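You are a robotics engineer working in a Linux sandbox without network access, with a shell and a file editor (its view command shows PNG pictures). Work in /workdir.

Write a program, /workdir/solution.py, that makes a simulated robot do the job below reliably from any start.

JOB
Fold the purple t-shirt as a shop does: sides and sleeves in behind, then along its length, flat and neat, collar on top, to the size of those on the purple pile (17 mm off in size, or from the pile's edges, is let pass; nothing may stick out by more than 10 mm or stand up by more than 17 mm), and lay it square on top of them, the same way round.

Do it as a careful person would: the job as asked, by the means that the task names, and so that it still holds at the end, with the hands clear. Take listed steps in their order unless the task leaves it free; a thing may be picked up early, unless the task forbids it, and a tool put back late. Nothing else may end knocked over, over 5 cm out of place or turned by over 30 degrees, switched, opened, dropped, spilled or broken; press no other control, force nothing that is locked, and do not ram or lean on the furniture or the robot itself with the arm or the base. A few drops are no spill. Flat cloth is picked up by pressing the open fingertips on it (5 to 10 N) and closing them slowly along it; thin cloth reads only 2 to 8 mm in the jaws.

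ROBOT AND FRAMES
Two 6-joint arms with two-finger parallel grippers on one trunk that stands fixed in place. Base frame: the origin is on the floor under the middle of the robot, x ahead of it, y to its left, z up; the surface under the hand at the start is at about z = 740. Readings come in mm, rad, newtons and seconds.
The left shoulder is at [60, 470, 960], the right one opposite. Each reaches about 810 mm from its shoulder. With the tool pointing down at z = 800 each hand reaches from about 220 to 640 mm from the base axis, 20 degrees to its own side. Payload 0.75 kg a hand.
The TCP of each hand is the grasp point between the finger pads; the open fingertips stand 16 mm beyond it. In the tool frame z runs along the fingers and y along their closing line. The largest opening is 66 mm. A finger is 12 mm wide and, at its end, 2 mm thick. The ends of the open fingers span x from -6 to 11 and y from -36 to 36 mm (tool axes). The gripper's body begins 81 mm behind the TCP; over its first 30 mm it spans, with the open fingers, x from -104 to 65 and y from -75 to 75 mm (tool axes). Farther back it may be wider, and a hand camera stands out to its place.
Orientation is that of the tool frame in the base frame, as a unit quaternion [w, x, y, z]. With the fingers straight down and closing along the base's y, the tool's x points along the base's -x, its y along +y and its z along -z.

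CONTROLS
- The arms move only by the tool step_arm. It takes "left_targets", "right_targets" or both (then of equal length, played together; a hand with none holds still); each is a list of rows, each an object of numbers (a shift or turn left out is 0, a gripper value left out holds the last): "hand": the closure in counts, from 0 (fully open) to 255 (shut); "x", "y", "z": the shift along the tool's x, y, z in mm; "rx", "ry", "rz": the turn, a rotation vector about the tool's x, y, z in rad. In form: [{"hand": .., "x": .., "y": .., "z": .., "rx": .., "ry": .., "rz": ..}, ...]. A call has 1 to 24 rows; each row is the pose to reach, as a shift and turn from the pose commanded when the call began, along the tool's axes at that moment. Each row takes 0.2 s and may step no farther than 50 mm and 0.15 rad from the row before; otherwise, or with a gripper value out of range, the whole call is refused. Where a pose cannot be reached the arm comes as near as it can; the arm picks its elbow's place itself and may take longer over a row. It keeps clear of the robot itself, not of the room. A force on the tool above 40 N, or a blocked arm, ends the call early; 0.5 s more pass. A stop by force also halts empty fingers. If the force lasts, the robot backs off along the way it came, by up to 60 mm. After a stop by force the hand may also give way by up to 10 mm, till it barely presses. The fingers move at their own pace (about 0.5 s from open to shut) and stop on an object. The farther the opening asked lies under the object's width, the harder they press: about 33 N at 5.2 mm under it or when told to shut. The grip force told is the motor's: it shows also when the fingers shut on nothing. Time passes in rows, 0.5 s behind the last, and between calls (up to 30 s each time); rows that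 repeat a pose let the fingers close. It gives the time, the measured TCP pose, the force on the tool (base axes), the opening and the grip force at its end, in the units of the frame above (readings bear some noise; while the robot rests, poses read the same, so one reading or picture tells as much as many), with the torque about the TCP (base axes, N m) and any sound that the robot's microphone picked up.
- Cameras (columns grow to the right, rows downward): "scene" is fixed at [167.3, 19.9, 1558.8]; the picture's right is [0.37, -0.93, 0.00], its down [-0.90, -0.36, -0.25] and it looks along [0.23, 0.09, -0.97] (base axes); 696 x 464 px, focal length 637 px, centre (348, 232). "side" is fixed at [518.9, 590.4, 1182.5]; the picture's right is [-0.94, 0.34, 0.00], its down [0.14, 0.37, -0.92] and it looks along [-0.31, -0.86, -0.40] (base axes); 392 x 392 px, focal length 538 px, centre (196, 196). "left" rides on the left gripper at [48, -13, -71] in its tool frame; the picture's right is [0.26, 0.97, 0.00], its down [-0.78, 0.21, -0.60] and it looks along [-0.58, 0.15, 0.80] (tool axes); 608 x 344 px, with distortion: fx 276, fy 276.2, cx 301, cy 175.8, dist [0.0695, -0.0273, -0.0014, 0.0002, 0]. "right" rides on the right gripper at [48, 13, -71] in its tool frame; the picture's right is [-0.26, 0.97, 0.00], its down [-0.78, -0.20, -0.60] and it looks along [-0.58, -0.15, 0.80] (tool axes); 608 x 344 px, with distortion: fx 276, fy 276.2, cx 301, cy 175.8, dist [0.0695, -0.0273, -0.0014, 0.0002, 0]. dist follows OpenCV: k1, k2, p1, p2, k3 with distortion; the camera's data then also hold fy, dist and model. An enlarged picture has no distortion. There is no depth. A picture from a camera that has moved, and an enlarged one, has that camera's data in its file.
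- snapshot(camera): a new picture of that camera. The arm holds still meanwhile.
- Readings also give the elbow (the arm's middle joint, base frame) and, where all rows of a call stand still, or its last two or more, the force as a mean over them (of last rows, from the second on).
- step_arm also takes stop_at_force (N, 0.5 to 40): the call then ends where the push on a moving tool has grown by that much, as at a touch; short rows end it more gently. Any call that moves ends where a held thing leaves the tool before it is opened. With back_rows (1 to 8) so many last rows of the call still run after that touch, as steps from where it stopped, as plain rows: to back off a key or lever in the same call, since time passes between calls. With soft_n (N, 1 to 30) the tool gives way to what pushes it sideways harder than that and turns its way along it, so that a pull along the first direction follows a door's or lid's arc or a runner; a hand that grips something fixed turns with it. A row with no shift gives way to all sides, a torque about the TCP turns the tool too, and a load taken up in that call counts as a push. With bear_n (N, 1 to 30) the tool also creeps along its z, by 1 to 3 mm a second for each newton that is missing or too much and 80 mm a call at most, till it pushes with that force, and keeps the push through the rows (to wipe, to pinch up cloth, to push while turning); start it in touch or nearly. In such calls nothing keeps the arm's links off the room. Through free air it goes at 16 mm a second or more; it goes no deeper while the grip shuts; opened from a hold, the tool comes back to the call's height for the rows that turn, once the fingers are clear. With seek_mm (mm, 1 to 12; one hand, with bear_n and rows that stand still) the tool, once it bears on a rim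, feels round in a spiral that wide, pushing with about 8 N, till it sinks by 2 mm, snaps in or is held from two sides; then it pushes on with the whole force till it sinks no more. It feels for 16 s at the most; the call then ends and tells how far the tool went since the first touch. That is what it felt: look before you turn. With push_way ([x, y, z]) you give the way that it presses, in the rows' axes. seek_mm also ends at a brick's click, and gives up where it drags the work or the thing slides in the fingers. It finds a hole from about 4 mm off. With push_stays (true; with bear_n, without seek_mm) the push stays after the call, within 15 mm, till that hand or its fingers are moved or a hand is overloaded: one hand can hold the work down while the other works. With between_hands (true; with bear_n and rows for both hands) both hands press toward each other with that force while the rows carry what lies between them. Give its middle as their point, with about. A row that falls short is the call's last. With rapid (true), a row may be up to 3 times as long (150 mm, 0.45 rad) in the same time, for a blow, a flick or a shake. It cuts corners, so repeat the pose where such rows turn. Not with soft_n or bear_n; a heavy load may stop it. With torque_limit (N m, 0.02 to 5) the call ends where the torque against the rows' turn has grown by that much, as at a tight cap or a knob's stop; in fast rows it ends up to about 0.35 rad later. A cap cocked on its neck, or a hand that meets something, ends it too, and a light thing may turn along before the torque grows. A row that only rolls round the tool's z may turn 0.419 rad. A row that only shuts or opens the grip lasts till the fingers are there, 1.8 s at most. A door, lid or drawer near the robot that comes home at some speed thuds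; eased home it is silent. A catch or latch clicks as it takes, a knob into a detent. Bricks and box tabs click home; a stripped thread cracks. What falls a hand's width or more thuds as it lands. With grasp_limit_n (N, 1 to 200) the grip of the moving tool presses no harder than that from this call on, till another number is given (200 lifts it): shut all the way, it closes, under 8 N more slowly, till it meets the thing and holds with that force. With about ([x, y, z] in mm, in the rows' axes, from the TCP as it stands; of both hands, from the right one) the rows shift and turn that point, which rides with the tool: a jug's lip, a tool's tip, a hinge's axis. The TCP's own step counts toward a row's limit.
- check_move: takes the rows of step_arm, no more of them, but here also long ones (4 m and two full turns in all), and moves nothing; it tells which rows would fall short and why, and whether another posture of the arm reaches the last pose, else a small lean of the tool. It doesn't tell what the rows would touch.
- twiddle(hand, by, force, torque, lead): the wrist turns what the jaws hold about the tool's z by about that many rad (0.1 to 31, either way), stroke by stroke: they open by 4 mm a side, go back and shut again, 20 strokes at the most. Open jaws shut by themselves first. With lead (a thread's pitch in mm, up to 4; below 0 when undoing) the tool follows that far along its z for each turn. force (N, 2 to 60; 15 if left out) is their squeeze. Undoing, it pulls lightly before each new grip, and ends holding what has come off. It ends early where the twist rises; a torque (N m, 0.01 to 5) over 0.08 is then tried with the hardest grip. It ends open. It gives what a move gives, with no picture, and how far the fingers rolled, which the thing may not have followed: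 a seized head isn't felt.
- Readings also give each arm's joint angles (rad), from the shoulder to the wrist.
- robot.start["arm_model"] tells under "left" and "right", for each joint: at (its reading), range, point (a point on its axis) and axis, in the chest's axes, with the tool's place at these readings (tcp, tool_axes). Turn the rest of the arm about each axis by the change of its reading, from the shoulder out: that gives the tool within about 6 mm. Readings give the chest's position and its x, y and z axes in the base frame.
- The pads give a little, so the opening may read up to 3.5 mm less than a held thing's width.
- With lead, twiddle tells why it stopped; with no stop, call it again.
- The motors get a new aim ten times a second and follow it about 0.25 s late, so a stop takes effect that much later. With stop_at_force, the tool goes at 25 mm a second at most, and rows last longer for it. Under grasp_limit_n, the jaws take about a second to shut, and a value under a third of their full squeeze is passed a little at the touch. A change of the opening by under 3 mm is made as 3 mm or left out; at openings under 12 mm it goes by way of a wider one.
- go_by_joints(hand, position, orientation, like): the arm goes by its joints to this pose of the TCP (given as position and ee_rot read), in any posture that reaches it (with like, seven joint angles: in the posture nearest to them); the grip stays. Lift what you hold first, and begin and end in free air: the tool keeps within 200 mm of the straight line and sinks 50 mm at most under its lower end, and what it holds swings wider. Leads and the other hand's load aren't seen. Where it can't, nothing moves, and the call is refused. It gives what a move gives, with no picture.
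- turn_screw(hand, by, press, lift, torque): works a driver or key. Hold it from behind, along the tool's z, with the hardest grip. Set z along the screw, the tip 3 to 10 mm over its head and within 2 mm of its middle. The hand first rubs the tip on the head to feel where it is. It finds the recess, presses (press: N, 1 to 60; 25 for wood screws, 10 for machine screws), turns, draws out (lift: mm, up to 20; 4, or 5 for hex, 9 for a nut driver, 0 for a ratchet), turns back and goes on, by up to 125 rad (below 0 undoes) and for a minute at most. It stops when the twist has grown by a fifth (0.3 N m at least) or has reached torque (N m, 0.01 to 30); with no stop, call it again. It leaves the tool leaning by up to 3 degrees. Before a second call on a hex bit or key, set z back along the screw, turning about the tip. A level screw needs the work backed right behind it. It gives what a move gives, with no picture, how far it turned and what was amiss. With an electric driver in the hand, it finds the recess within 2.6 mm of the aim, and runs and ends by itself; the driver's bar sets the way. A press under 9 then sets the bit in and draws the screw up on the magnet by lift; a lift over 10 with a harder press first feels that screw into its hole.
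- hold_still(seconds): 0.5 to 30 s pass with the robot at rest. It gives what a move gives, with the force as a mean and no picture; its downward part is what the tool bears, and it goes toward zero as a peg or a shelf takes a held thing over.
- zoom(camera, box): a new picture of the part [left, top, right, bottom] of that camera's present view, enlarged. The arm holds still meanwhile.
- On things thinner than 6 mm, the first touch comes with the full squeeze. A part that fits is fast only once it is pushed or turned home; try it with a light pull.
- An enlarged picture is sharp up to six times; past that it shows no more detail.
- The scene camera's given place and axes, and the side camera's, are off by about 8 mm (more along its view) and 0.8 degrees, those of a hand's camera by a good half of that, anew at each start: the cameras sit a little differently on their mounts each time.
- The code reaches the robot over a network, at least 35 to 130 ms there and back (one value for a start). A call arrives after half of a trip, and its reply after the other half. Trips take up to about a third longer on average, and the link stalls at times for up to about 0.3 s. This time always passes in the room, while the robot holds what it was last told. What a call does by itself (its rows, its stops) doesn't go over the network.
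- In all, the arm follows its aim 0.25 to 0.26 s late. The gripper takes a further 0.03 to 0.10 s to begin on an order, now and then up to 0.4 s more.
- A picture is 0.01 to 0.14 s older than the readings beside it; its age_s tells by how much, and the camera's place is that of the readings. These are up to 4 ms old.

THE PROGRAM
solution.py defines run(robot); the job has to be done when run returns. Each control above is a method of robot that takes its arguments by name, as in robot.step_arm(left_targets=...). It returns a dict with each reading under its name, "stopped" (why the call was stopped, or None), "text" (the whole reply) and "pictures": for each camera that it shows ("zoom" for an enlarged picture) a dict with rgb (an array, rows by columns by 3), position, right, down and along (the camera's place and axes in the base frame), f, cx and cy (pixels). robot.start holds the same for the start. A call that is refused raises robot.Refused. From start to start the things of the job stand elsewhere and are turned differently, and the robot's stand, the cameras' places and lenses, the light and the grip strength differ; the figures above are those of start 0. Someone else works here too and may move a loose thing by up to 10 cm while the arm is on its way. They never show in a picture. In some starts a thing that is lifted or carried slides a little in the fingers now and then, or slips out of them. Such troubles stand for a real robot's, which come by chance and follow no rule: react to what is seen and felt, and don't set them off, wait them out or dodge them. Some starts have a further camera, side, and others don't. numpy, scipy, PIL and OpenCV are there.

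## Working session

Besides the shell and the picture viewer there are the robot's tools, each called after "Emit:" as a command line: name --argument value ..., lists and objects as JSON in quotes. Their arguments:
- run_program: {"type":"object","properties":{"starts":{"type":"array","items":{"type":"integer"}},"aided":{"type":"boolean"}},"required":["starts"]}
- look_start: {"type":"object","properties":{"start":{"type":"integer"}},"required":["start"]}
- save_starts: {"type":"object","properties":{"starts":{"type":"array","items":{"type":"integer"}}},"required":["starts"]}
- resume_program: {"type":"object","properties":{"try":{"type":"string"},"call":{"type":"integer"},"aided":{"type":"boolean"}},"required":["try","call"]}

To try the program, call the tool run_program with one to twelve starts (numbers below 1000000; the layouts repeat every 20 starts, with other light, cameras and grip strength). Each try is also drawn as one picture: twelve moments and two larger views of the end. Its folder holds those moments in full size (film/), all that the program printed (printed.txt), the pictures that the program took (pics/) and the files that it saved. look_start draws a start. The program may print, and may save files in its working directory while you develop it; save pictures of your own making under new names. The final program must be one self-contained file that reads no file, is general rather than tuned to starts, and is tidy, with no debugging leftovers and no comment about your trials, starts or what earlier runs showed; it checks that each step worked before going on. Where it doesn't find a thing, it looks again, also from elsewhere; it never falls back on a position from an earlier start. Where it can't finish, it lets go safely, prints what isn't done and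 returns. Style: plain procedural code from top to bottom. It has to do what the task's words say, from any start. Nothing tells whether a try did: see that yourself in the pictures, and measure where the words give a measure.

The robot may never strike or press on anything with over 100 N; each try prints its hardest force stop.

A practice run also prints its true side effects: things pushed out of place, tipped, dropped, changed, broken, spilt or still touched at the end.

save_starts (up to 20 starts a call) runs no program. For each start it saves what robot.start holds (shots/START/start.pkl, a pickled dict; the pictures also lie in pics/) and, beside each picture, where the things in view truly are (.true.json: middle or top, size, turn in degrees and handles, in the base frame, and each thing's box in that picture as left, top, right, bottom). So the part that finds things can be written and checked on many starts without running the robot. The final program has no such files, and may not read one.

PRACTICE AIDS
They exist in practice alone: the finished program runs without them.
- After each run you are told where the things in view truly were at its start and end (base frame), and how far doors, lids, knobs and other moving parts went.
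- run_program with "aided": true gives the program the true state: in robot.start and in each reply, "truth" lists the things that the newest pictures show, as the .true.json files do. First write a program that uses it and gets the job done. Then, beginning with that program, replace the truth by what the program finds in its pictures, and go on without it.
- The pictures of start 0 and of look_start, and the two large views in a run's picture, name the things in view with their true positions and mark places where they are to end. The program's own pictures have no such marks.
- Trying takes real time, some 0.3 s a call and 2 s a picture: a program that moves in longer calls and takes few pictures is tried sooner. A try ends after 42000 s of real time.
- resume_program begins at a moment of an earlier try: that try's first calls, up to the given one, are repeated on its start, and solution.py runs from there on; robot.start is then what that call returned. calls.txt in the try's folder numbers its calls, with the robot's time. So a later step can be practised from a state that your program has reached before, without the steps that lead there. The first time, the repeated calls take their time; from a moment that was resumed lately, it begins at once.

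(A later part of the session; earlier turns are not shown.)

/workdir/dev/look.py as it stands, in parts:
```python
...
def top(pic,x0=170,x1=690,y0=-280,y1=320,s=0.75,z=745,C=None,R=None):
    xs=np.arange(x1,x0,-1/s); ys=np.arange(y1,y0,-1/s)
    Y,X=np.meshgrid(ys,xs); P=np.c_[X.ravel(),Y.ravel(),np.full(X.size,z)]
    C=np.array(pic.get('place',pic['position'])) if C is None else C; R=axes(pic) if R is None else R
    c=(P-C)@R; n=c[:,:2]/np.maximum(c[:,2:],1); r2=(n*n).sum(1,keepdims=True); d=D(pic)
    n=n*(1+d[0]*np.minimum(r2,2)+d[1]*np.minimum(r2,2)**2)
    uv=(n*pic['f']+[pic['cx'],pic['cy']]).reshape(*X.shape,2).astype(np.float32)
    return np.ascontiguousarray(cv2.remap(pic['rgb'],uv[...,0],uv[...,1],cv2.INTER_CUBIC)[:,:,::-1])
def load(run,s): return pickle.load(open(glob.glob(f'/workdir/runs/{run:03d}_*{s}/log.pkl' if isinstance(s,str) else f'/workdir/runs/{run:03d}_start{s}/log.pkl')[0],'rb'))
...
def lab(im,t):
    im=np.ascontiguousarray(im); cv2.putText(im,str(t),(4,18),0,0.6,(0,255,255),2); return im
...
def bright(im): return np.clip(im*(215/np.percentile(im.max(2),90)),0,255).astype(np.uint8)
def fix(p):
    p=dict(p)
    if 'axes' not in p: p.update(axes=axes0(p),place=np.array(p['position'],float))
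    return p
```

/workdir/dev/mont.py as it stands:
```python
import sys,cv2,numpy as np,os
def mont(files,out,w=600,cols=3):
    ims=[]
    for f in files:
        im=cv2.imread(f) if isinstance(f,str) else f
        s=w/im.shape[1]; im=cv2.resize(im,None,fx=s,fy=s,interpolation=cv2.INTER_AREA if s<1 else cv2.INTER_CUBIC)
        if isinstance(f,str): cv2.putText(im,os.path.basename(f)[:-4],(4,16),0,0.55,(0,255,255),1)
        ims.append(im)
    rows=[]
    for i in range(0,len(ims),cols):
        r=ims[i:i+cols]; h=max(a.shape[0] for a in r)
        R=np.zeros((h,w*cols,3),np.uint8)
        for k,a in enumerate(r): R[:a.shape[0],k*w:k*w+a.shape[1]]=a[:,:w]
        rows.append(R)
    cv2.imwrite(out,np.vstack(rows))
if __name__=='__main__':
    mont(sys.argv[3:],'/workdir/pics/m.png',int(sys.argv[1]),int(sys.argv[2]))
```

View /workdir/pics/m.png

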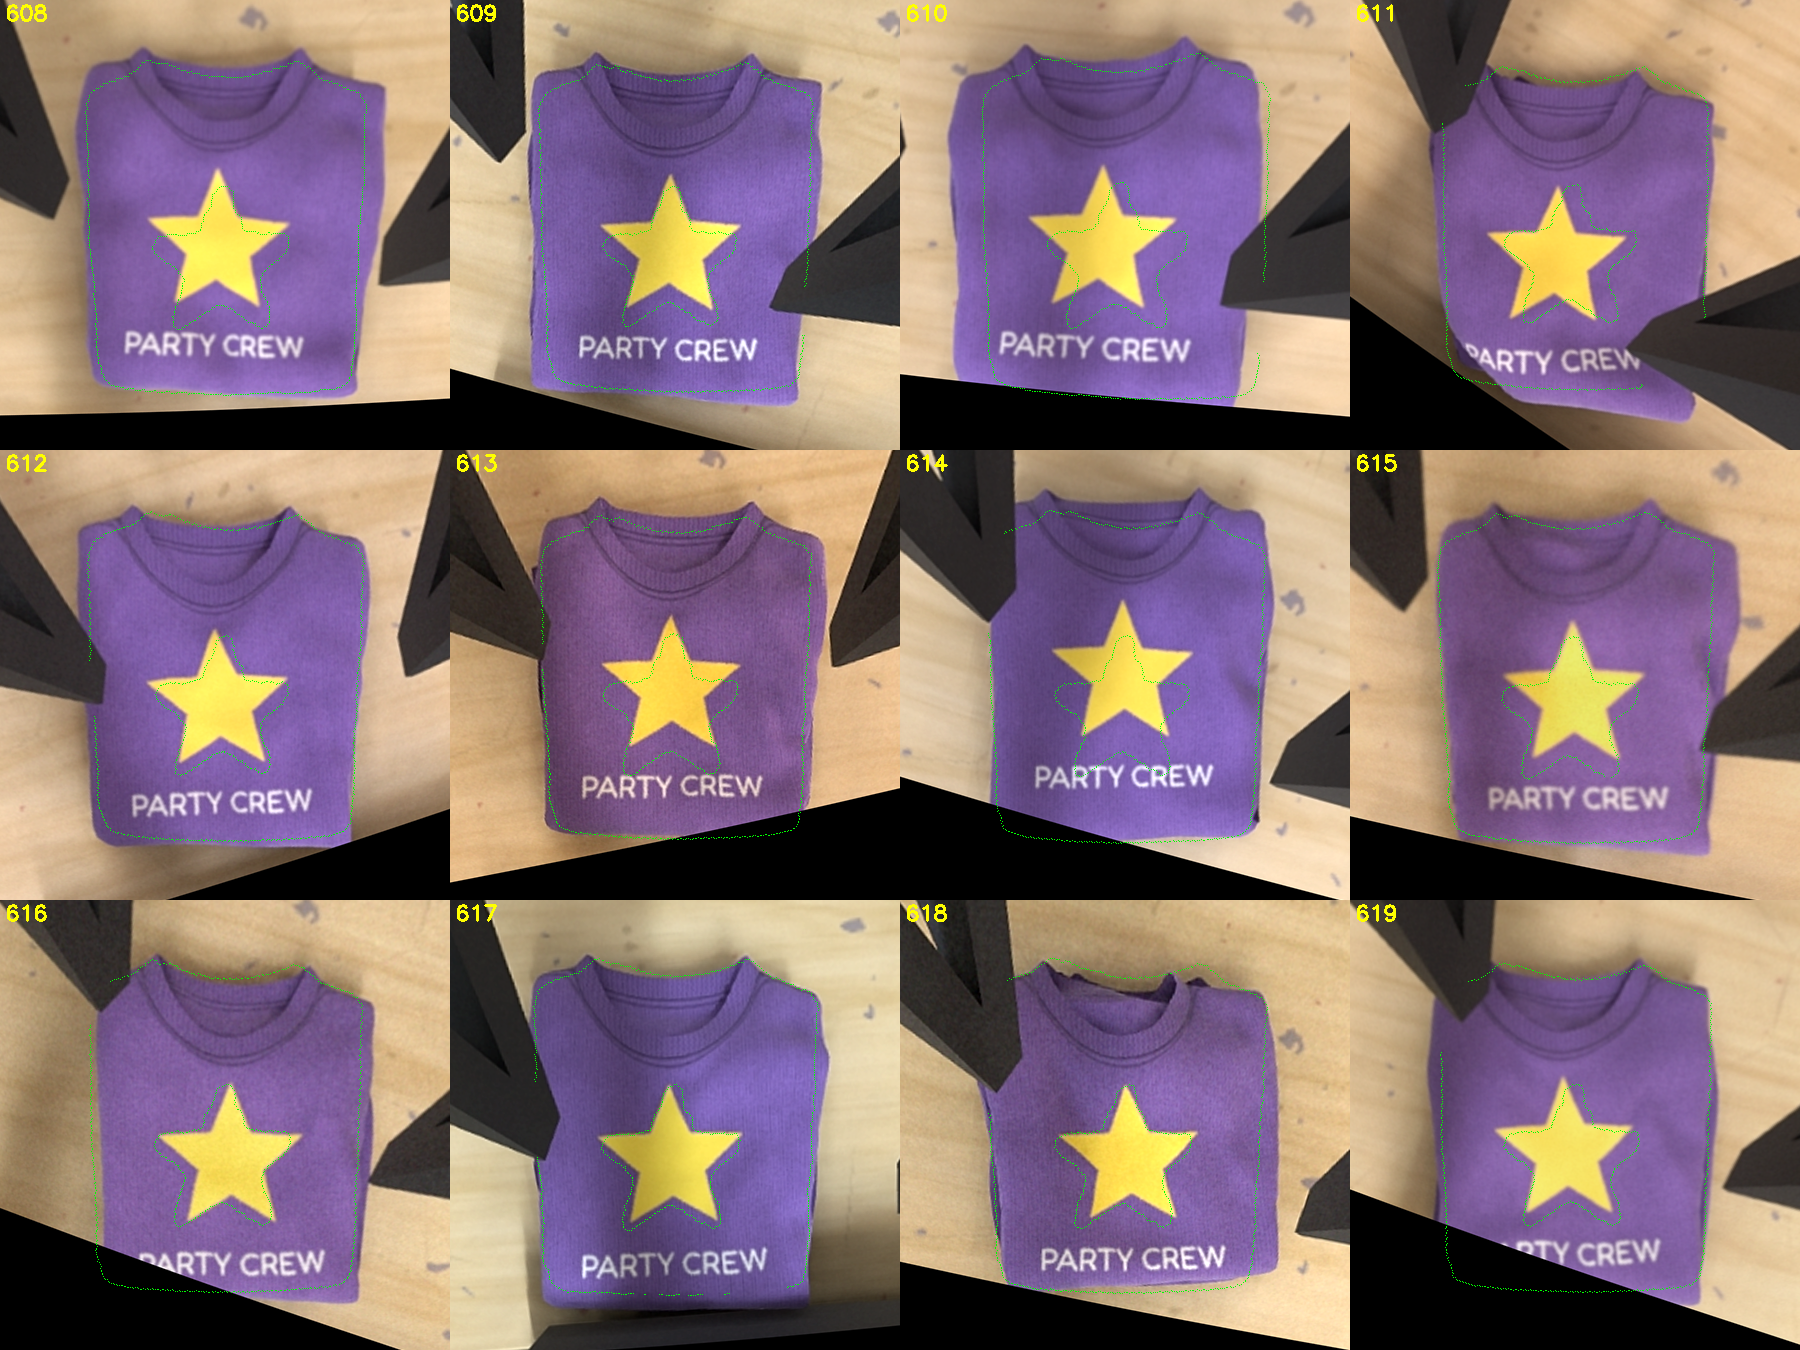

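View /workdir/runs/081_start611/film.png

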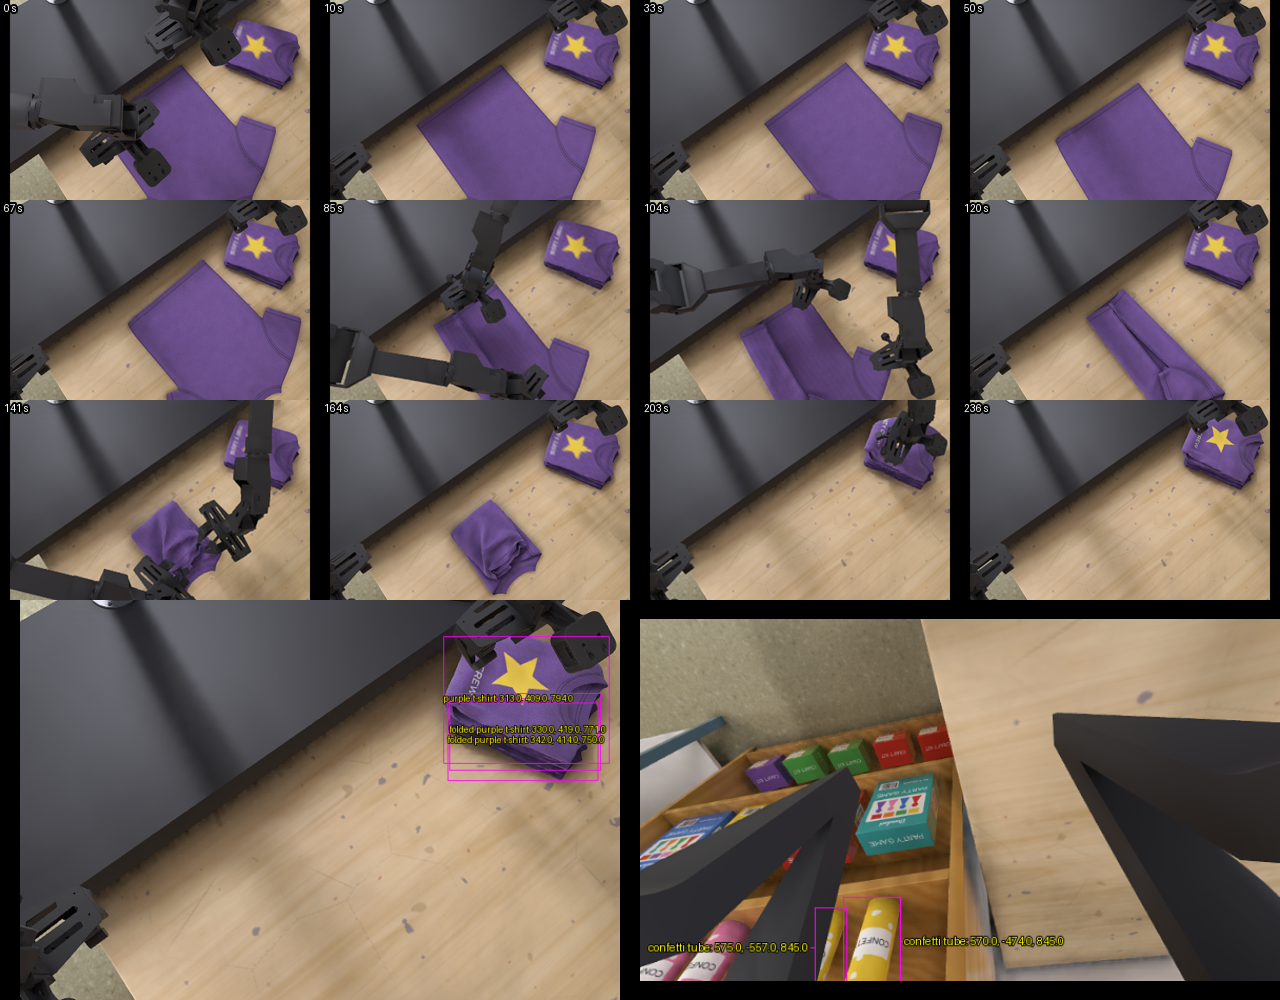

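View /workdir/runs/081_start610/film.png

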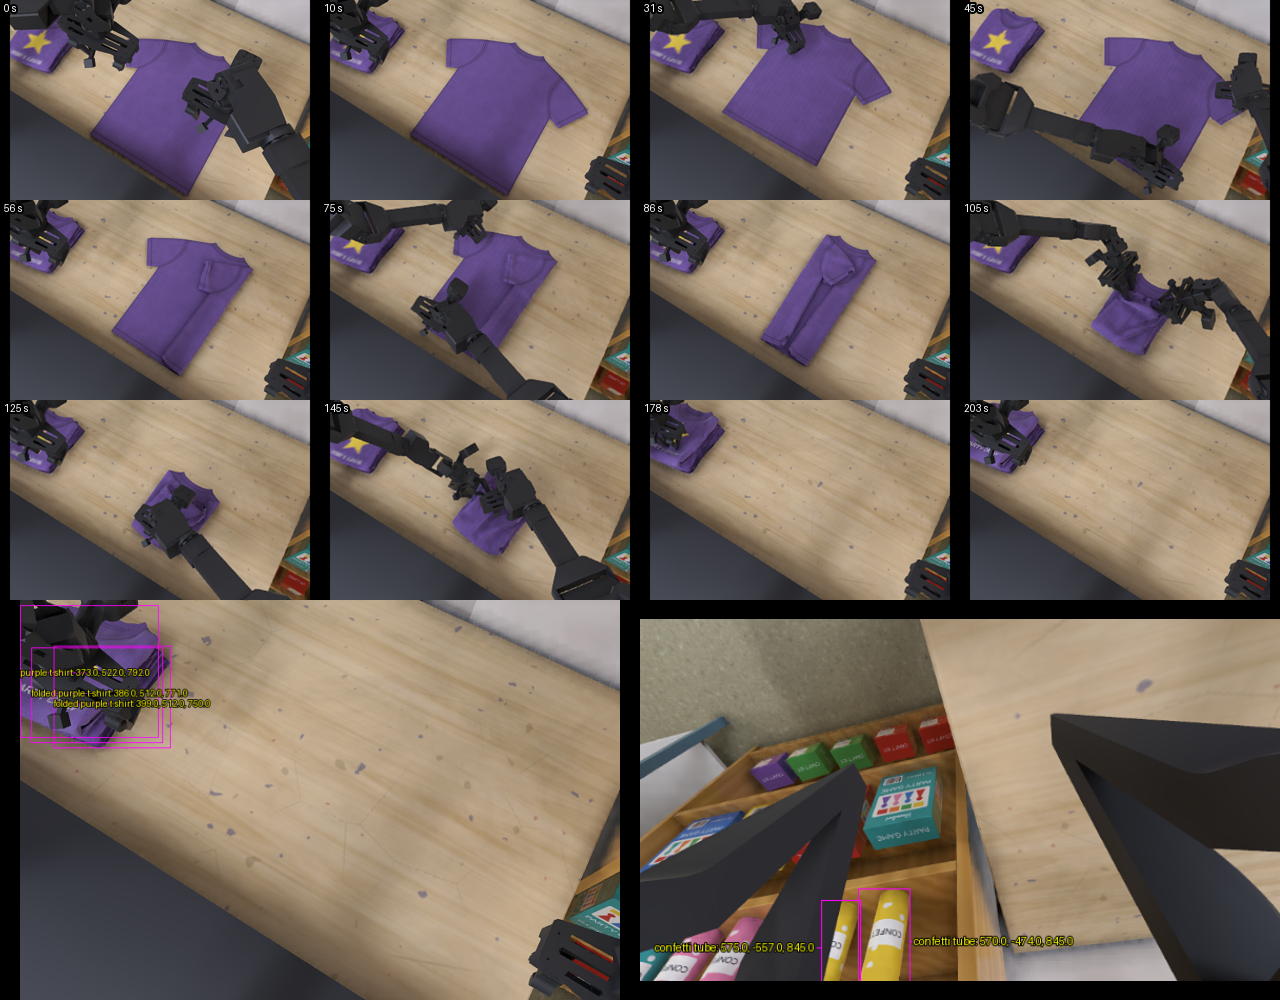

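```bash
cd /workdir/runs; ls 081_start611/pics | grep png | tr '\n' ' '; echo; cat 081_start611/calls.txt | awk '{printf "%s:%s:%s ", $1,$2,substr($4,1,4)}'; echo; ls 081_start610/pics | grep png | tr '\n' ' '
```

```text
000_left.png 000_right.png 000_scene.png 000_side.png 002_scene.png 003_scene.png 004_left.png 005_right.png 007_left.png 008_right.png 010_left.png 011_right.png 012_left.png 013_right.png 016_scene.png 018_left.png 020_left.png 022_left.png 025_left.png 027_left.png 029_left.png 032_scene.png 038_scene.png 040_left.png 041_right.png 044_left.png 045_right.png 055_scene.png 061_scene.png 067_scene.png 069_left.png 070_right.png 072_left.png 073_right.png 081_scene.png 086_scene.png 087_scene.png 093_scene.png 095_right.png 096_left.png 098_right.png 099_left.png 108_scene.png 113_scene.png 114_scene.png 116_left.png 117_right.png 125_scene.png 133_scene.png 143_left.png 145_scene.png 148_scene.png 155_scene.png 189_left.png 191_scene.png 
1:2.1:step 2:2.2:snap 3:2.6:snap 4:2.8:snap 5:2.9:snap 6:4.9:step 7:4.9:snap 8:5.0:snap 9:6.0:step 10:6.0:snap 11:6.1:snap 12:6.8:snap 13:7.1:snap 14:9.6:step 15:9.7:snap 16:11.9:step 17:12.0:snap 18:13.0:step 19:13.1:snap 20:14.0:step 21:14.1:snap 22:16.3:step 23:16.3:snap 24:17.7:step 25:17.8:snap 26:18.9:step 27:19.0:snap 28:24.0:step 29:24.0:snap 30:27.6:step 31:29.1:step 32:30.3:step 33:32.7:step 34:32.7:snap 35:36.6:step 36:36.7:snap 37:37.0:snap 38:38.1:step 39:38.1:snap 40:38.2:snap 41:39.5:step 42:40.6:step 43:42.4:step 44:44.7:step 45:45.4:step 46:46.6:step 47:50.2:step 48:50.2:snap 49:54.2:step 50:56.0:step 51:57.2:step 52:59.4:step 53:59.4:snap 54:62.8:step 55:63.8:step 56:64.9:step 57:67.1:step 58:67.2:snap 59:70.5:step 60:70.5:snap 61:70.7:snap 62:71.7:step 63:71.8:snap 64:71.8:snap 65:73.1:step 66:74.3:step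 67:76.1:step 68:78.1:step 69:78.9:step 70:78.9:snap 71:83.7:step 72:85.2:step 73:88.4:step 74:88.5:snap 75:88.9:snap 76:92.7:step 77:94.1:step 78:95.2:step 79:97.6:step 80:97.7:snap 81:101.3:step 82:101.3:snap 83:101.5:snap 84:102.5:step 85:102.6:snap 86:102.7:snap 87:103.9:step 88:105.1:step 89:105.8:step 90:107.6:step 91:109.7:step 92:110.4:step 93:110.5:snap 94:115.2:step 95:116.8:step 96:120.0:step 97:120.0:snap 98:120.5:snap 99:123.8:step 100:123.9:snap 101:124.0:snap 102:125.2:step 103:126.4:step 104:127.1:step 105:128.9:step 106:131.1:step 107:132.2:step 108:132.3:snap 109:133.8:step 110:136.8:step 111:137.6:step 112:138.6:step 113:140.5:step 114:144.1:step 115:144.2:snap 116:147.9:step 117:150.2:step 118:152.6:step 119:156.2:step 120:158.6:step 121:160.9:step 122:162.3:step 123:162.3:snap 124:164.0:step 125:164.1:snap 126:167.2:step 127:169.0:step 128:169.0:snap 129:172.5:step 130:173.8:step 131:178.0:step 132:179.8:step 133:182.4:step 134:182.4:snap 135:186.6:step 136:187.9:step 137:190.3:step 138:193.1:step 139:195.4:step 140:196.5:step 141:197.9:step 142:200.2:step 143:201.5:step 144:203.3:step 145:205.7:step 146:206.9:step 147:208.3:step 148:210.4:step 149:211.5:step 150:212.9:step 151:214.8:step 152:215.9:step 153:217.5:step 154:219.7:step 155:220.9:step 156:222.3:step 157:224.7:step 158:225.8:step 159:227.2:step 160:229.5:step 161:230.6:step 162:231.6:step 163:233.8:step 164:233.8:snap 165:235.5:step 166:235.6:snap 
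000_left.png 000_right.png 000_scene.png 000_side.png 002_scene.png 003_scene.png 004_left.png 005_right.png 007_left.png 008_right.png 010_left.png 011_right.png 012_left.png 013_right.png 016_scene.png 018_left.png 020_left.png 022_left.png 025_left.png 027_left.png 029_left.png 032_scene.png 038_scene.png 040_left.png 041_right.png 049_scene.png 054_scene.png 055_scene.png 061_scene.png 063_right.png 064_left.png 072_scene.png 077_scene.png 078_scene.png 080_left.png 081_right.png 090_scene.png 099_scene.png 109_left.png 111_scene.png 114_scene.png 121_scene.png 157_left.png 159_scene.png 
```

```bash
cd /workdir/dev; cat > im.py <<'E'
# im.py RUN START n1,n2,.. [z] : rectified scene pictures of a final-build run
import sys, glob, json, cv2, numpy as np
from look import *
run=int(sys.argv[1]); ims=[]
for a in sys.argv[2:]:
    s,ns=a.split(':'); fs=sorted(glob.glob(f'/workdir/runs/{run:03d}_start{s}/pics/*_scene.png'))
    for n in ns.split(','):
        f=fs[int(n)]; p=json.load(open(f[:-3]+'json')); p['rgb']=cv2.imread(f)[:,:,::-1].copy(); p=fix(p)
        ims.append(lab(bright(top(p,220,560,-170,170,1.1,750)),f'{s} {f[-13:-10]}'))
mont(ims,'../pics/m.png',374,5)
E
python3 im.py 81 611:-6,-5,-4,-3,-2 610:-6,-5,-4,-3,-2 617:-6,-5,-4,-3,-2 614:-6,-5,-4,-3,-2
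```

```text
(no output)
```

View /workdir/pics/m.png

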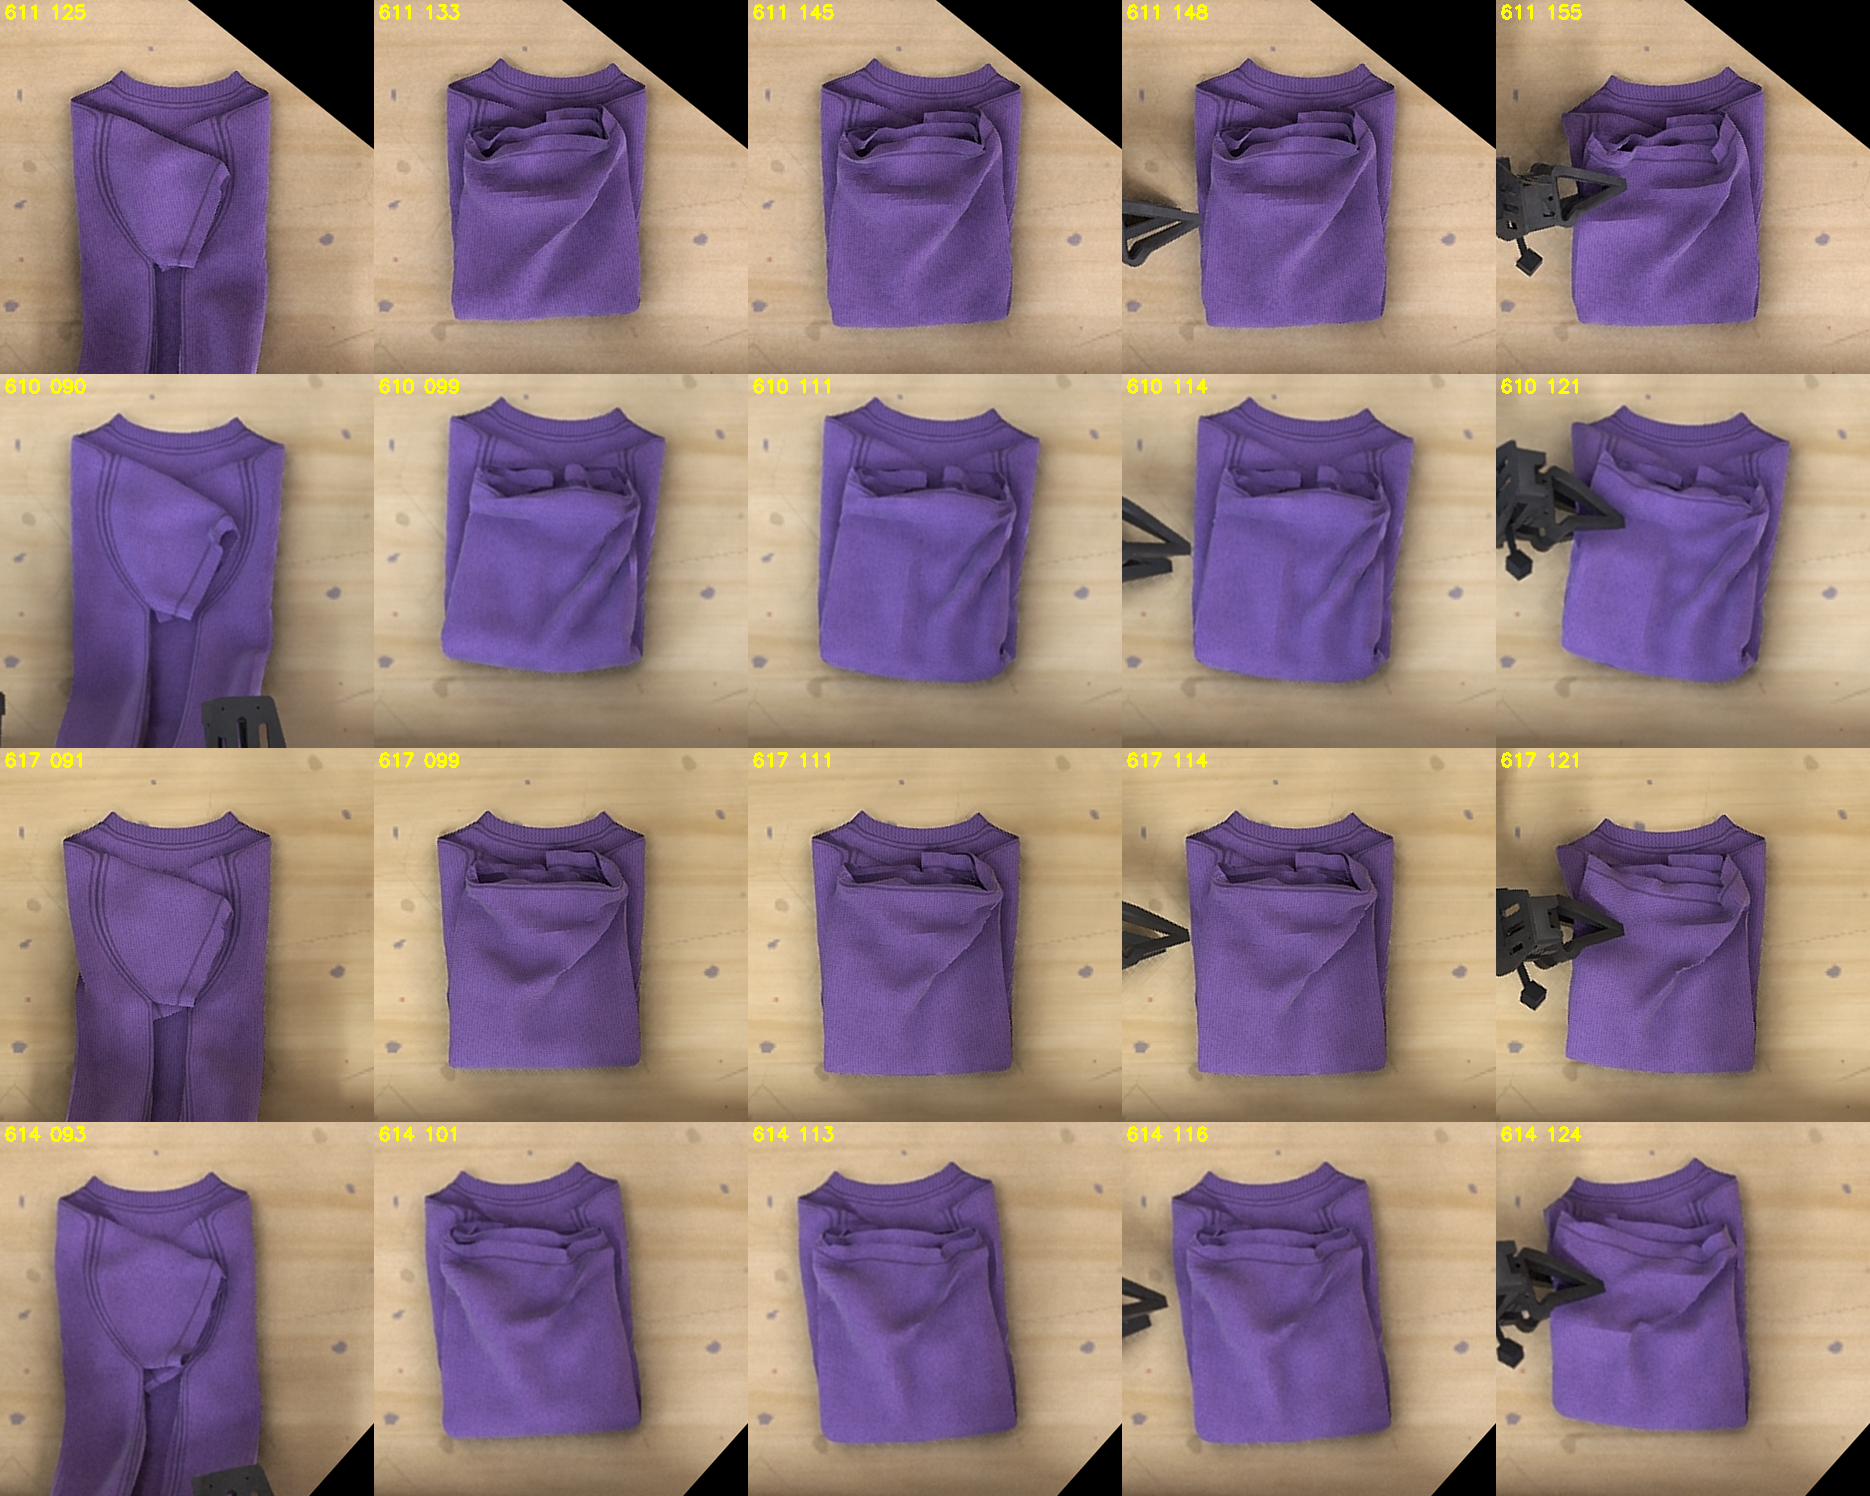

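```bash
cd /workdir/runs; for d in 069_* 058_*; do echo -n "$d "; grep "^pile" $d/out.txt | tail -1 | cut -d']' -f2 | tr '\n' ' '; grep "^packet" $d/out.txt | cut -d']' -f2 | tr '\n' ' '; grep "^held" $d/out.txt | tail -1 | tr '\n' ' '; echo; done; grep -h "^#packet" 069_*/out.txt | awk 'NR%2==0' | cut -c1-260
```

```text
069_start424  [219.3, 174.2  [222.2, 183.3  [228.8, 182.6 held [5.2, 49.5] [228.8, 182.6] 7.2 15.8 
069_start502  [221.1, 178.5  [234.7, 176.2  [241.1, 175.8 held [13.0, 42.5] [241.1, 175.8] 8.7 13.2 
069_start505  [223.5, 180.3  [232.6, 187.0  [240.4, 186.5 held [14.8, 49.5] [240.4, 186.5] 7.4 16.1 
069_start510  [222.1, 179.9  [238.6, 172.8  [245.0, 172.6 held [6.7, 45.6] [245.0, 172.6] 7.8 16.5 
069_start511  [220.6, 176.8  [231.8, 178.6  [238.0, 178.2 held [13.8, 46.0] [238.0, 178.2] 7.8 13.7 
069_start513  [222.9, 179.0  [228.9, 181.8  [236.6, 181.7 held [9.2, 51.6] [236.6, 181.7] 7.2 18.8 
069_start514  [223.2, 179.6  [235.2, 179.7  [241.2, 178.5 held [12.9, 50.4] [241.2, 178.5] 8.5 18.8 
069_start515  [225.4, 181.5  [237.5, 185.4  [245.1, 184.9 held [12.0, 46.5] [245.1, 184.9] 7.0 14.1 
069_start517  [221.4, 179.7  [225.5, 183.0  [234.4, 182.5 held [11.7, 46.1] [234.4, 182.5] 7.9 13.4 
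069_start518  [222.2, 178.1  [229.9, 187.6  [235.5, 187.1 held [7.3, 49.2] [235.5, 187.1] 8.0 12.9 
069_start521  [224.8, 182.0  [232.9, 185.1  [238.8, 184.7 held [11.6, 45.6] [238.8, 184.7] 7.3 14.1 
069_start523  [219.5, 176.9  [236.8, 161.0  [243.1, 161.3 held [18.1, 35.8] [243.1, 161.3] 8.4 11.2 
058_start303  [224.1, 181.4  [239.3, 181.7  [246.3, 181.3 held [17.9, 43.1] [246.3, 181.3] 7.7 14.3 
058_start309  [221.0, 177.9  [237.3, 177.8  [242.4, 177.4 held [9.8, 45.4] [242.4, 177.4] 8.2 14.1 
058_start402  [221.2, 178.7  [236.6, 176.6  [244.1, 176.2 held [13.1, 47.8] [244.1, 176.2] 8.9 14.4 
058_start413  [223.1, 179.9  [229.1, 181.8  [236.2, 181.5 held [6.1, 47.9] [236.2, 181.5] 8.0 12.9 
058_start415  [226.0, 181.8  [235.4, 182.6  [244.5, 182.3 held [3.4, 49.2] [244.5, 182.3] 6.4 15.3 
058_start417  [219.6, 178.3  [236.9, 178.1  [240.5, 177.7 held [9.4, 47.9] [240.5, 177.7] 7.5 17.1 
058_start418  [224.8, 181.1  [231.6, 189.8  [237.9, 189.4 held [9.1, 50.1] [237.9, 189.4] 7.0 13.9 
058_start419  [221.3, 177.9  [234.5, 176.7  [240.9, 175.9 held [14.3, 44.8] [240.9, 175.9] 8.4 15.4 
058_start421  [228.0, 183.8  [236.5, 186.0  [243.6, 185.4 held [10.5, 47.5] [243.6, 185.4] 6.8 12.0 
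058_start424  [219.6, 174.6  [221.4, 184.5  [227.2, 184.7 held [9.5, 48.4] [227.2, 184.7] 6.8 12.9 
058_start425  [224.7, 181.1  [231.8, 184.6  [239.0, 184.2 held [8.9, 49.5] [239.0, 184.2] 7.4 12.0 
058_start427  [218.1, 174.8  [237.7, 174.0  [242.7, 173.4 held [13.0, 41.9] [242.7, 173.4] 7.9 12.9 
#packet own [[440.0, 14.0], [440.0, 50.0], [424.0, -18.0], [400.0, 52.0]] neck [476.0, 12.0, 742.0] top 790.0 c [362.0, 13.0, 752.0] corners [[466.0, 112.0], [264.0, 90.0], [264.0, -77.0], [463.0, -86.0]]
#packet own [[464.0, -22.0], [444.0, 24.0], [427.0, -54.0], [421.0, 53.0]] neck [496.0, -12.0, 742.0] top 781.0 c [375.0, 1.0, 752.0] corners [[273.0, 88.0], [269.0, -76.0], [481.0, -100.0], [496.0, 79.0]]
#packet own [[442.0, -7.0], [444.0, 25.0], [422.0, -28.0], [422.0, 50.0]] neck [491.0, -3.0, 742.0] top 781.0 c [369.0, 5.0, 751.0] corners [[271.0, 89.0], [263.0, -74.0], [475.0, -101.0], [485.0, 99.0]]
#packet own [[452.0, -14.0], [428.0, 21.0], [422.0, -67.0], [430.0, 42.0]] neck [500.0, -2.0, 742.0] top 784.0 c [374.0, 1.0, 752.0] corners [[275.0, 86.0], [265.0, -76.0], [481.0, -90.0], [498.0, 87.0]]
#packet own [[458.0, -9.0], [450.0, 18.0], [424.0, -39.0], [428.0, 60.0]] neck [499.0, 7.0, 742.0] top 785.0 c [379.0, 14.0, 752.0] corners [[282.0, 107.0], [272.0, -51.0], [480.0, -89.0], [492.0, 103.0]]
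#packet own [[445.0, 11.0], [437.0, 49.0], [418.0, -33.0], [394.0, 68.0]] neck [480.0, 21.0, 742.0] top 777.0 c [359.0, 19.0, 751.0] corners [[467.0, 120.0], [257.0, 97.0], [270.0, -72.0], [473.0, -71.0]]
#packet own [[452.0, -10.0], [450.0, 29.0], [441.0, -29.0], [415.0, 44.0]] neck [501.0, 13.0, 742.0] top 781.0 c [378.0, 4.0, 751.0] corners [[489.0, 104.0], [272.0, 84.0], [280.0, -89.0], [498.0, -79.0]]
#packet own [[442.0, -4.0], [434.0, 24.0], [423.0, -20.0], [422.0, 51.0]] neck [497.0, 9.0, 742.0] top 781.0 c [372.0, 13.0, 751.0] corners [[269.0, 100.0], [274.0, -75.0], [482.0, -89.0], [487.0, 110.0]]
#packet own [[456.0, -3.0], [453.0, 17.0], [424.0, -38.0], [408.0, 58.0]] neck [489.0, 9.0, 742.0] top 781.0 c [370.0, 12.0, 751.0] corners [[479.0, 109.0], [271.0, 94.0], [270.0, -67.0], [479.0, -83.0]]
#packet own [[432.0, 26.0], [455.0, 49.0], [419.0, -4.0], [412.0, 83.0]] neck [486.0, 24.0, 742.0] top 784.0 c [367.0, 31.0, 751.0] corners [[473.0, 133.0], [273.0, 117.0], [262.0, -55.0], [477.0, -67.0]]
#packet own [[447.0, 5.0], [442.0, 33.0], [423.0, -23.0], [413.0, 68.0]] neck [489.0, 17.0, 742.0] top 779.0 c [367.0, 23.0, 751.0] corners [[268.0, 111.0], [265.0, -56.0], [478.0, -74.0], [482.0, 118.0]]
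#packet own [[458.0, -1.0], [429.0, 22.0], [443.0, -29.0], [414.0, 55.0]] neck [498.0, 15.0, 742.0] top 781.0 c [376.0, 8.0, 752.0] corners [[493.0, 97.0], [270.0, 83.0], [273.0, -69.0], [492.0, -72.0]]
```

```bash
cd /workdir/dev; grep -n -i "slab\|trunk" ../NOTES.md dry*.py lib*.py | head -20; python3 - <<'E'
import cv2, numpy as np
ims=[cv2.imread(f'/workdir/runs/081_start611/pics/{n}.png') for n in ('020_left','025_left','027_left','189_left')]
s=cv2.imread('/workdir/runs/081_start611/pics/000_side.png')
m=np.vstack([np.hstack(ims[:2]),np.hstack(ims[2:])])
s=cv2.resize(s,(688,688))
cv2.imwrite('/workdir/pics/m.png',np.hstack([m,s]))
E
```

```text
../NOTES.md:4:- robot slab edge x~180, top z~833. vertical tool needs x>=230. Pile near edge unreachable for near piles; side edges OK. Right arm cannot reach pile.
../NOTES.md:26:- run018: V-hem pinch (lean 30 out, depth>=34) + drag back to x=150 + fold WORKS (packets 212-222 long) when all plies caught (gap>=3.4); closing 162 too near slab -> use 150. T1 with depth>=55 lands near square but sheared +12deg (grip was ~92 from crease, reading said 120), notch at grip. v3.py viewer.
dry.py:46:                slab=np.maximum(B[:,0]-180,B[:,2]-833).min()
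dry.py:47:                worst=[max(worst[0],e),min(worst[1],m),max(worst[2],d),min(worst[3],abs(s.q[h][5])),min(worst[4],slab,B[:,2].min()-742)]
```

View /workdir/pics/m.png

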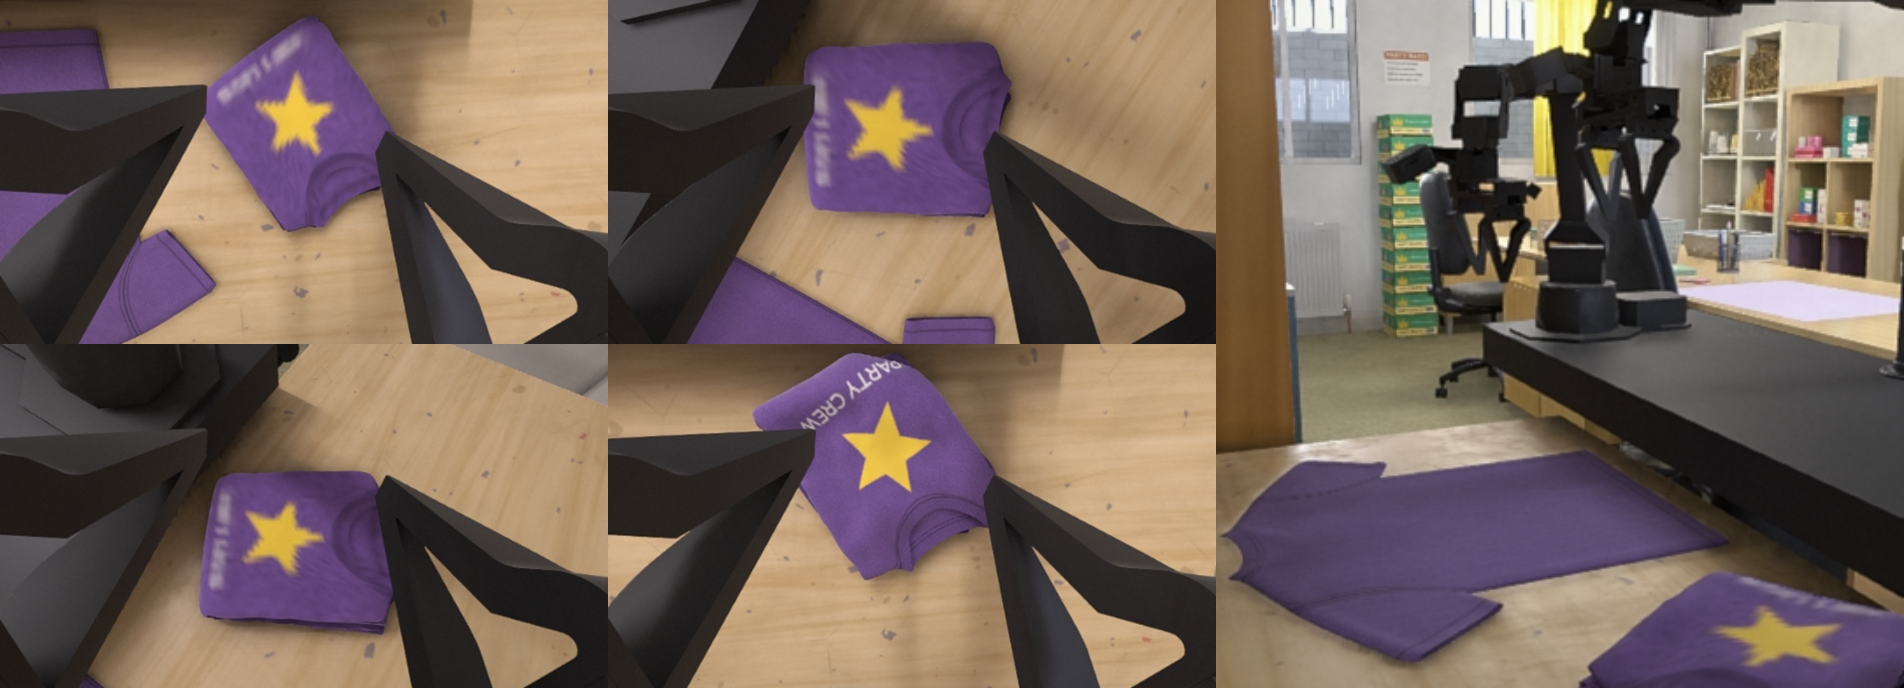

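```bash
cd /workdir/dev; grep -n "mount\|^fit\|^pile\|^packet\|^held\|^scoop\|take_packet\|#laid\|#out\|#after" ../runs/069_start511/out.txt | tail -22 | cut -c1-220; awk '$2>135 && $2<160' ../runs/069_start511/calls.txt; cat /tmp/state_517.py | cut -c1-400 | sed -n 5p; grep "turn_onto_pile>take_packet" ../runs/069_start517/out.txt | tail -1; cat keys.py | head -20
```

```text
6:mount left [47.4, -11.1, -73.7] 0.2
7:mount right [48.5, 15.9, -74.7] 0.6
19:fit [0.0, -0.4, 0.0, 0.1, -3.3, 0.5, -0.2, 0.3, 0.1, 0.1] 0.9
20:pile [329.0, 421.7, 33.3] [220.6, 176.8] 6.0
94:held [19.5, 33.8] [17.0, -34.4] [-2.2, 1.9] [-3.0, -1.0]
106:packet [396.8, 10.8, -4.7] [231.8, 178.6]
117:packet [393.8, 11.0, -4.4] [238.0, 178.2]
118:  t=132.6 turn_onto_pile>take_packet | l [395.2, 113.2, 789.0] e=[-1.9, -0.3, 4.2] F=[-6, 3, 6] g=55.8
119:  t=134.4 turn_onto_pile>take_packet | l [396.1, 112.4, 770.4] e=[-0.9, -1.1, 10.6] F=[0, 3, -2] g=55.3 TOUCH
121:  t=138.0 turn_onto_pile>take_packet | r [406.0, -10.3, 752.3] e=[4.2, 4.4, 5.3] F=[2, 2, 5] g=40.0
122:  t=139.4 turn_onto_pile>take_packet | l [414.1, 101.3, 773.8] e=[-0.4, 0.4, 3.4] F=[-7, 4, 6] g=55.8
123:  t=143.7 turn_onto_pile>take_packet | l [423.5, 46.8, 774.2] e=[2.1, -0.6, -0.2] F=[5, -2, -2] g=55.8
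124:scoop [-0.4, 3.4] 749.4
126:  t=145.6 turn_onto_pile>take_packet | l [421.9, 55.1, 770.6] e=[-1.6, -4.7, 0.4] F=[4, -5, 0] g=7.8
127:  t=148.4 take_packet>withdraw | r [282.3, -306.8, 948.4] e=[2.3, 3.2, -1.6] F=[9, 6, 0] g=66.0
128:held [13.8, 46.0] [238.0, 178.2] 7.8 13.7
131:#laid top [865.0] pile [330.0, 419.0, 771.0, -59.0]
134:#out top [838.0] pile [330.0, 419.0, 771.0, -59.0]
173:#after top [815.0] pile [330.0, 419.0, 771.0, -59.0]
110 138.0 s step_arm
111 139.4 s step_arm
112 143.7 s step_arm
113 143.8 s snapshot
114 145.6 s step_arm
115 148.4 s step_arm
116 148.6 s snapshot
117 148.8 s snapshot
118 153.0 s step_arm
119 154.4 s step_arm
120 156.9 s step_arm
121 157.7 s step_arm
    AIM['left'] = [np.array([384.83805638435933, 49.11517529298066, 767.2997179319941]), np.array([[-0.9883990485304823, -0.008792740536431008, 0.15162456455962484], [-0.1304389783807865, 0.5605398141729632, -0.8177901868119453], [-0.07780098831643169, -0.8280807958410813, -0.5551839350847497]]), 0]
  t=143.8 turn_onto_pile>take_packet | l [383.6, 45.2, 766.4] e=[-1.2, -3.9, -0.9] F=[3, -4, 0] g=7.9
KEYS={(316.1, 156.6, 1028.2): 0, (475.1, 289.2, 966.3): 1, (268.6, 107.2, 1067.9): 2, (318.3, 153.7, 1055.6): 3, (319.5, 150.6, 1058.3): 4, (383.4, 164.9, 987.9): 5, (360.5, 209.5, 1055.3): 6, (321.5, 147.3, 1058.6): 7, (426.0, 252.8, 989.7): 8, (406.1, 202.1, 974.8): 9, (385.8, 157.0, 966.9): 10, (379.5, 172.8, 997.5): 11, (363.7, 204.2, 1036.5): 12, (383.8, 162.7, 968.2): 13, (358.1, 215.0, 1008.0): 14, (378.6, 174.0, 985.0): 15, (400.5, 237.7, 1040.2): 16, (301.9, 183.0, 1073.9): 17, (364.9, 202.7, 1033.1): 18, (266.2, 112.8, 1074.3): 19, (317.0, 154.7, 1039.8): 900, (376.5, 179.2, 981.7): 901, (363.0, 205.9, 991.6): 902, (327.1, 133.0, 1036.9): 903, (321.0, 146.6, 1014.9): 904, (261.9,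 123.6, 1071.6): 905, (375.4, 180.5, 989.0): 906, (356.5, 217.9, 1031.7): 907, (326.6, 133.0, 1027.4): 908, (318.9, 152.5, 1057.9): 909, (388.8, 149.9, 978.5): 910, (427.2, 228.9, 976.2): 911, (316.3, 156.7, 1040.1): 912, (317.2, 156.2, 1053.0): 913, (411.7, 224.8, 994.8): 914, (313.8, 162.0, 1052.6): 915, (365.0, 203.8, 1027.2): 916, (369.1, 194.3, 1030.3): 917, (360.1, 210.6, 987.0): 918, (360.8, 210.0, 1057.1): 919, (374.2, 183.2, 980.0): 920, (308.3, 173.1, 1065.6): 921, (326.3, 135.3, 1022.9): 922, (325.2, 137.5, 990.0): 923, (271.1, 100.0, 1063.4): 924, (367.0, 198.6, 971.3): 925, (330.8, 122.2, 1052.6): 926, (331.4, 122.3, 1042.0): 927, (370.4, 191.3, 1004.2): 928, (319.6, 150.7, 1028.0): 929, (378.0, 175.5, 973.6): 930, (360.9, 210.1, 1031.9): 931, (376.6, 178.1, 988.9): 932, (329.8, 126.1, 1002.7): 933, (313.6, 163.3, 1051.6): 934, (262.5, 120.7, 1073.3): 935, (311.0, 168.9, 1058.8): 936, (321.7, 144.6, 1033.6): 937, (310.5, 168.5, 1075.3): 938, (359.5, 212.7, 1030.3): 939}
def which(robot):
    p=np.array(robot.start['left_position'])
    k,s=min(KEYS.items(),key=lambda kv:np.linalg.norm(np.array(kv[0])-p))
    return s if np.linalg.norm(np.array(k)-p)<1 else -1
```

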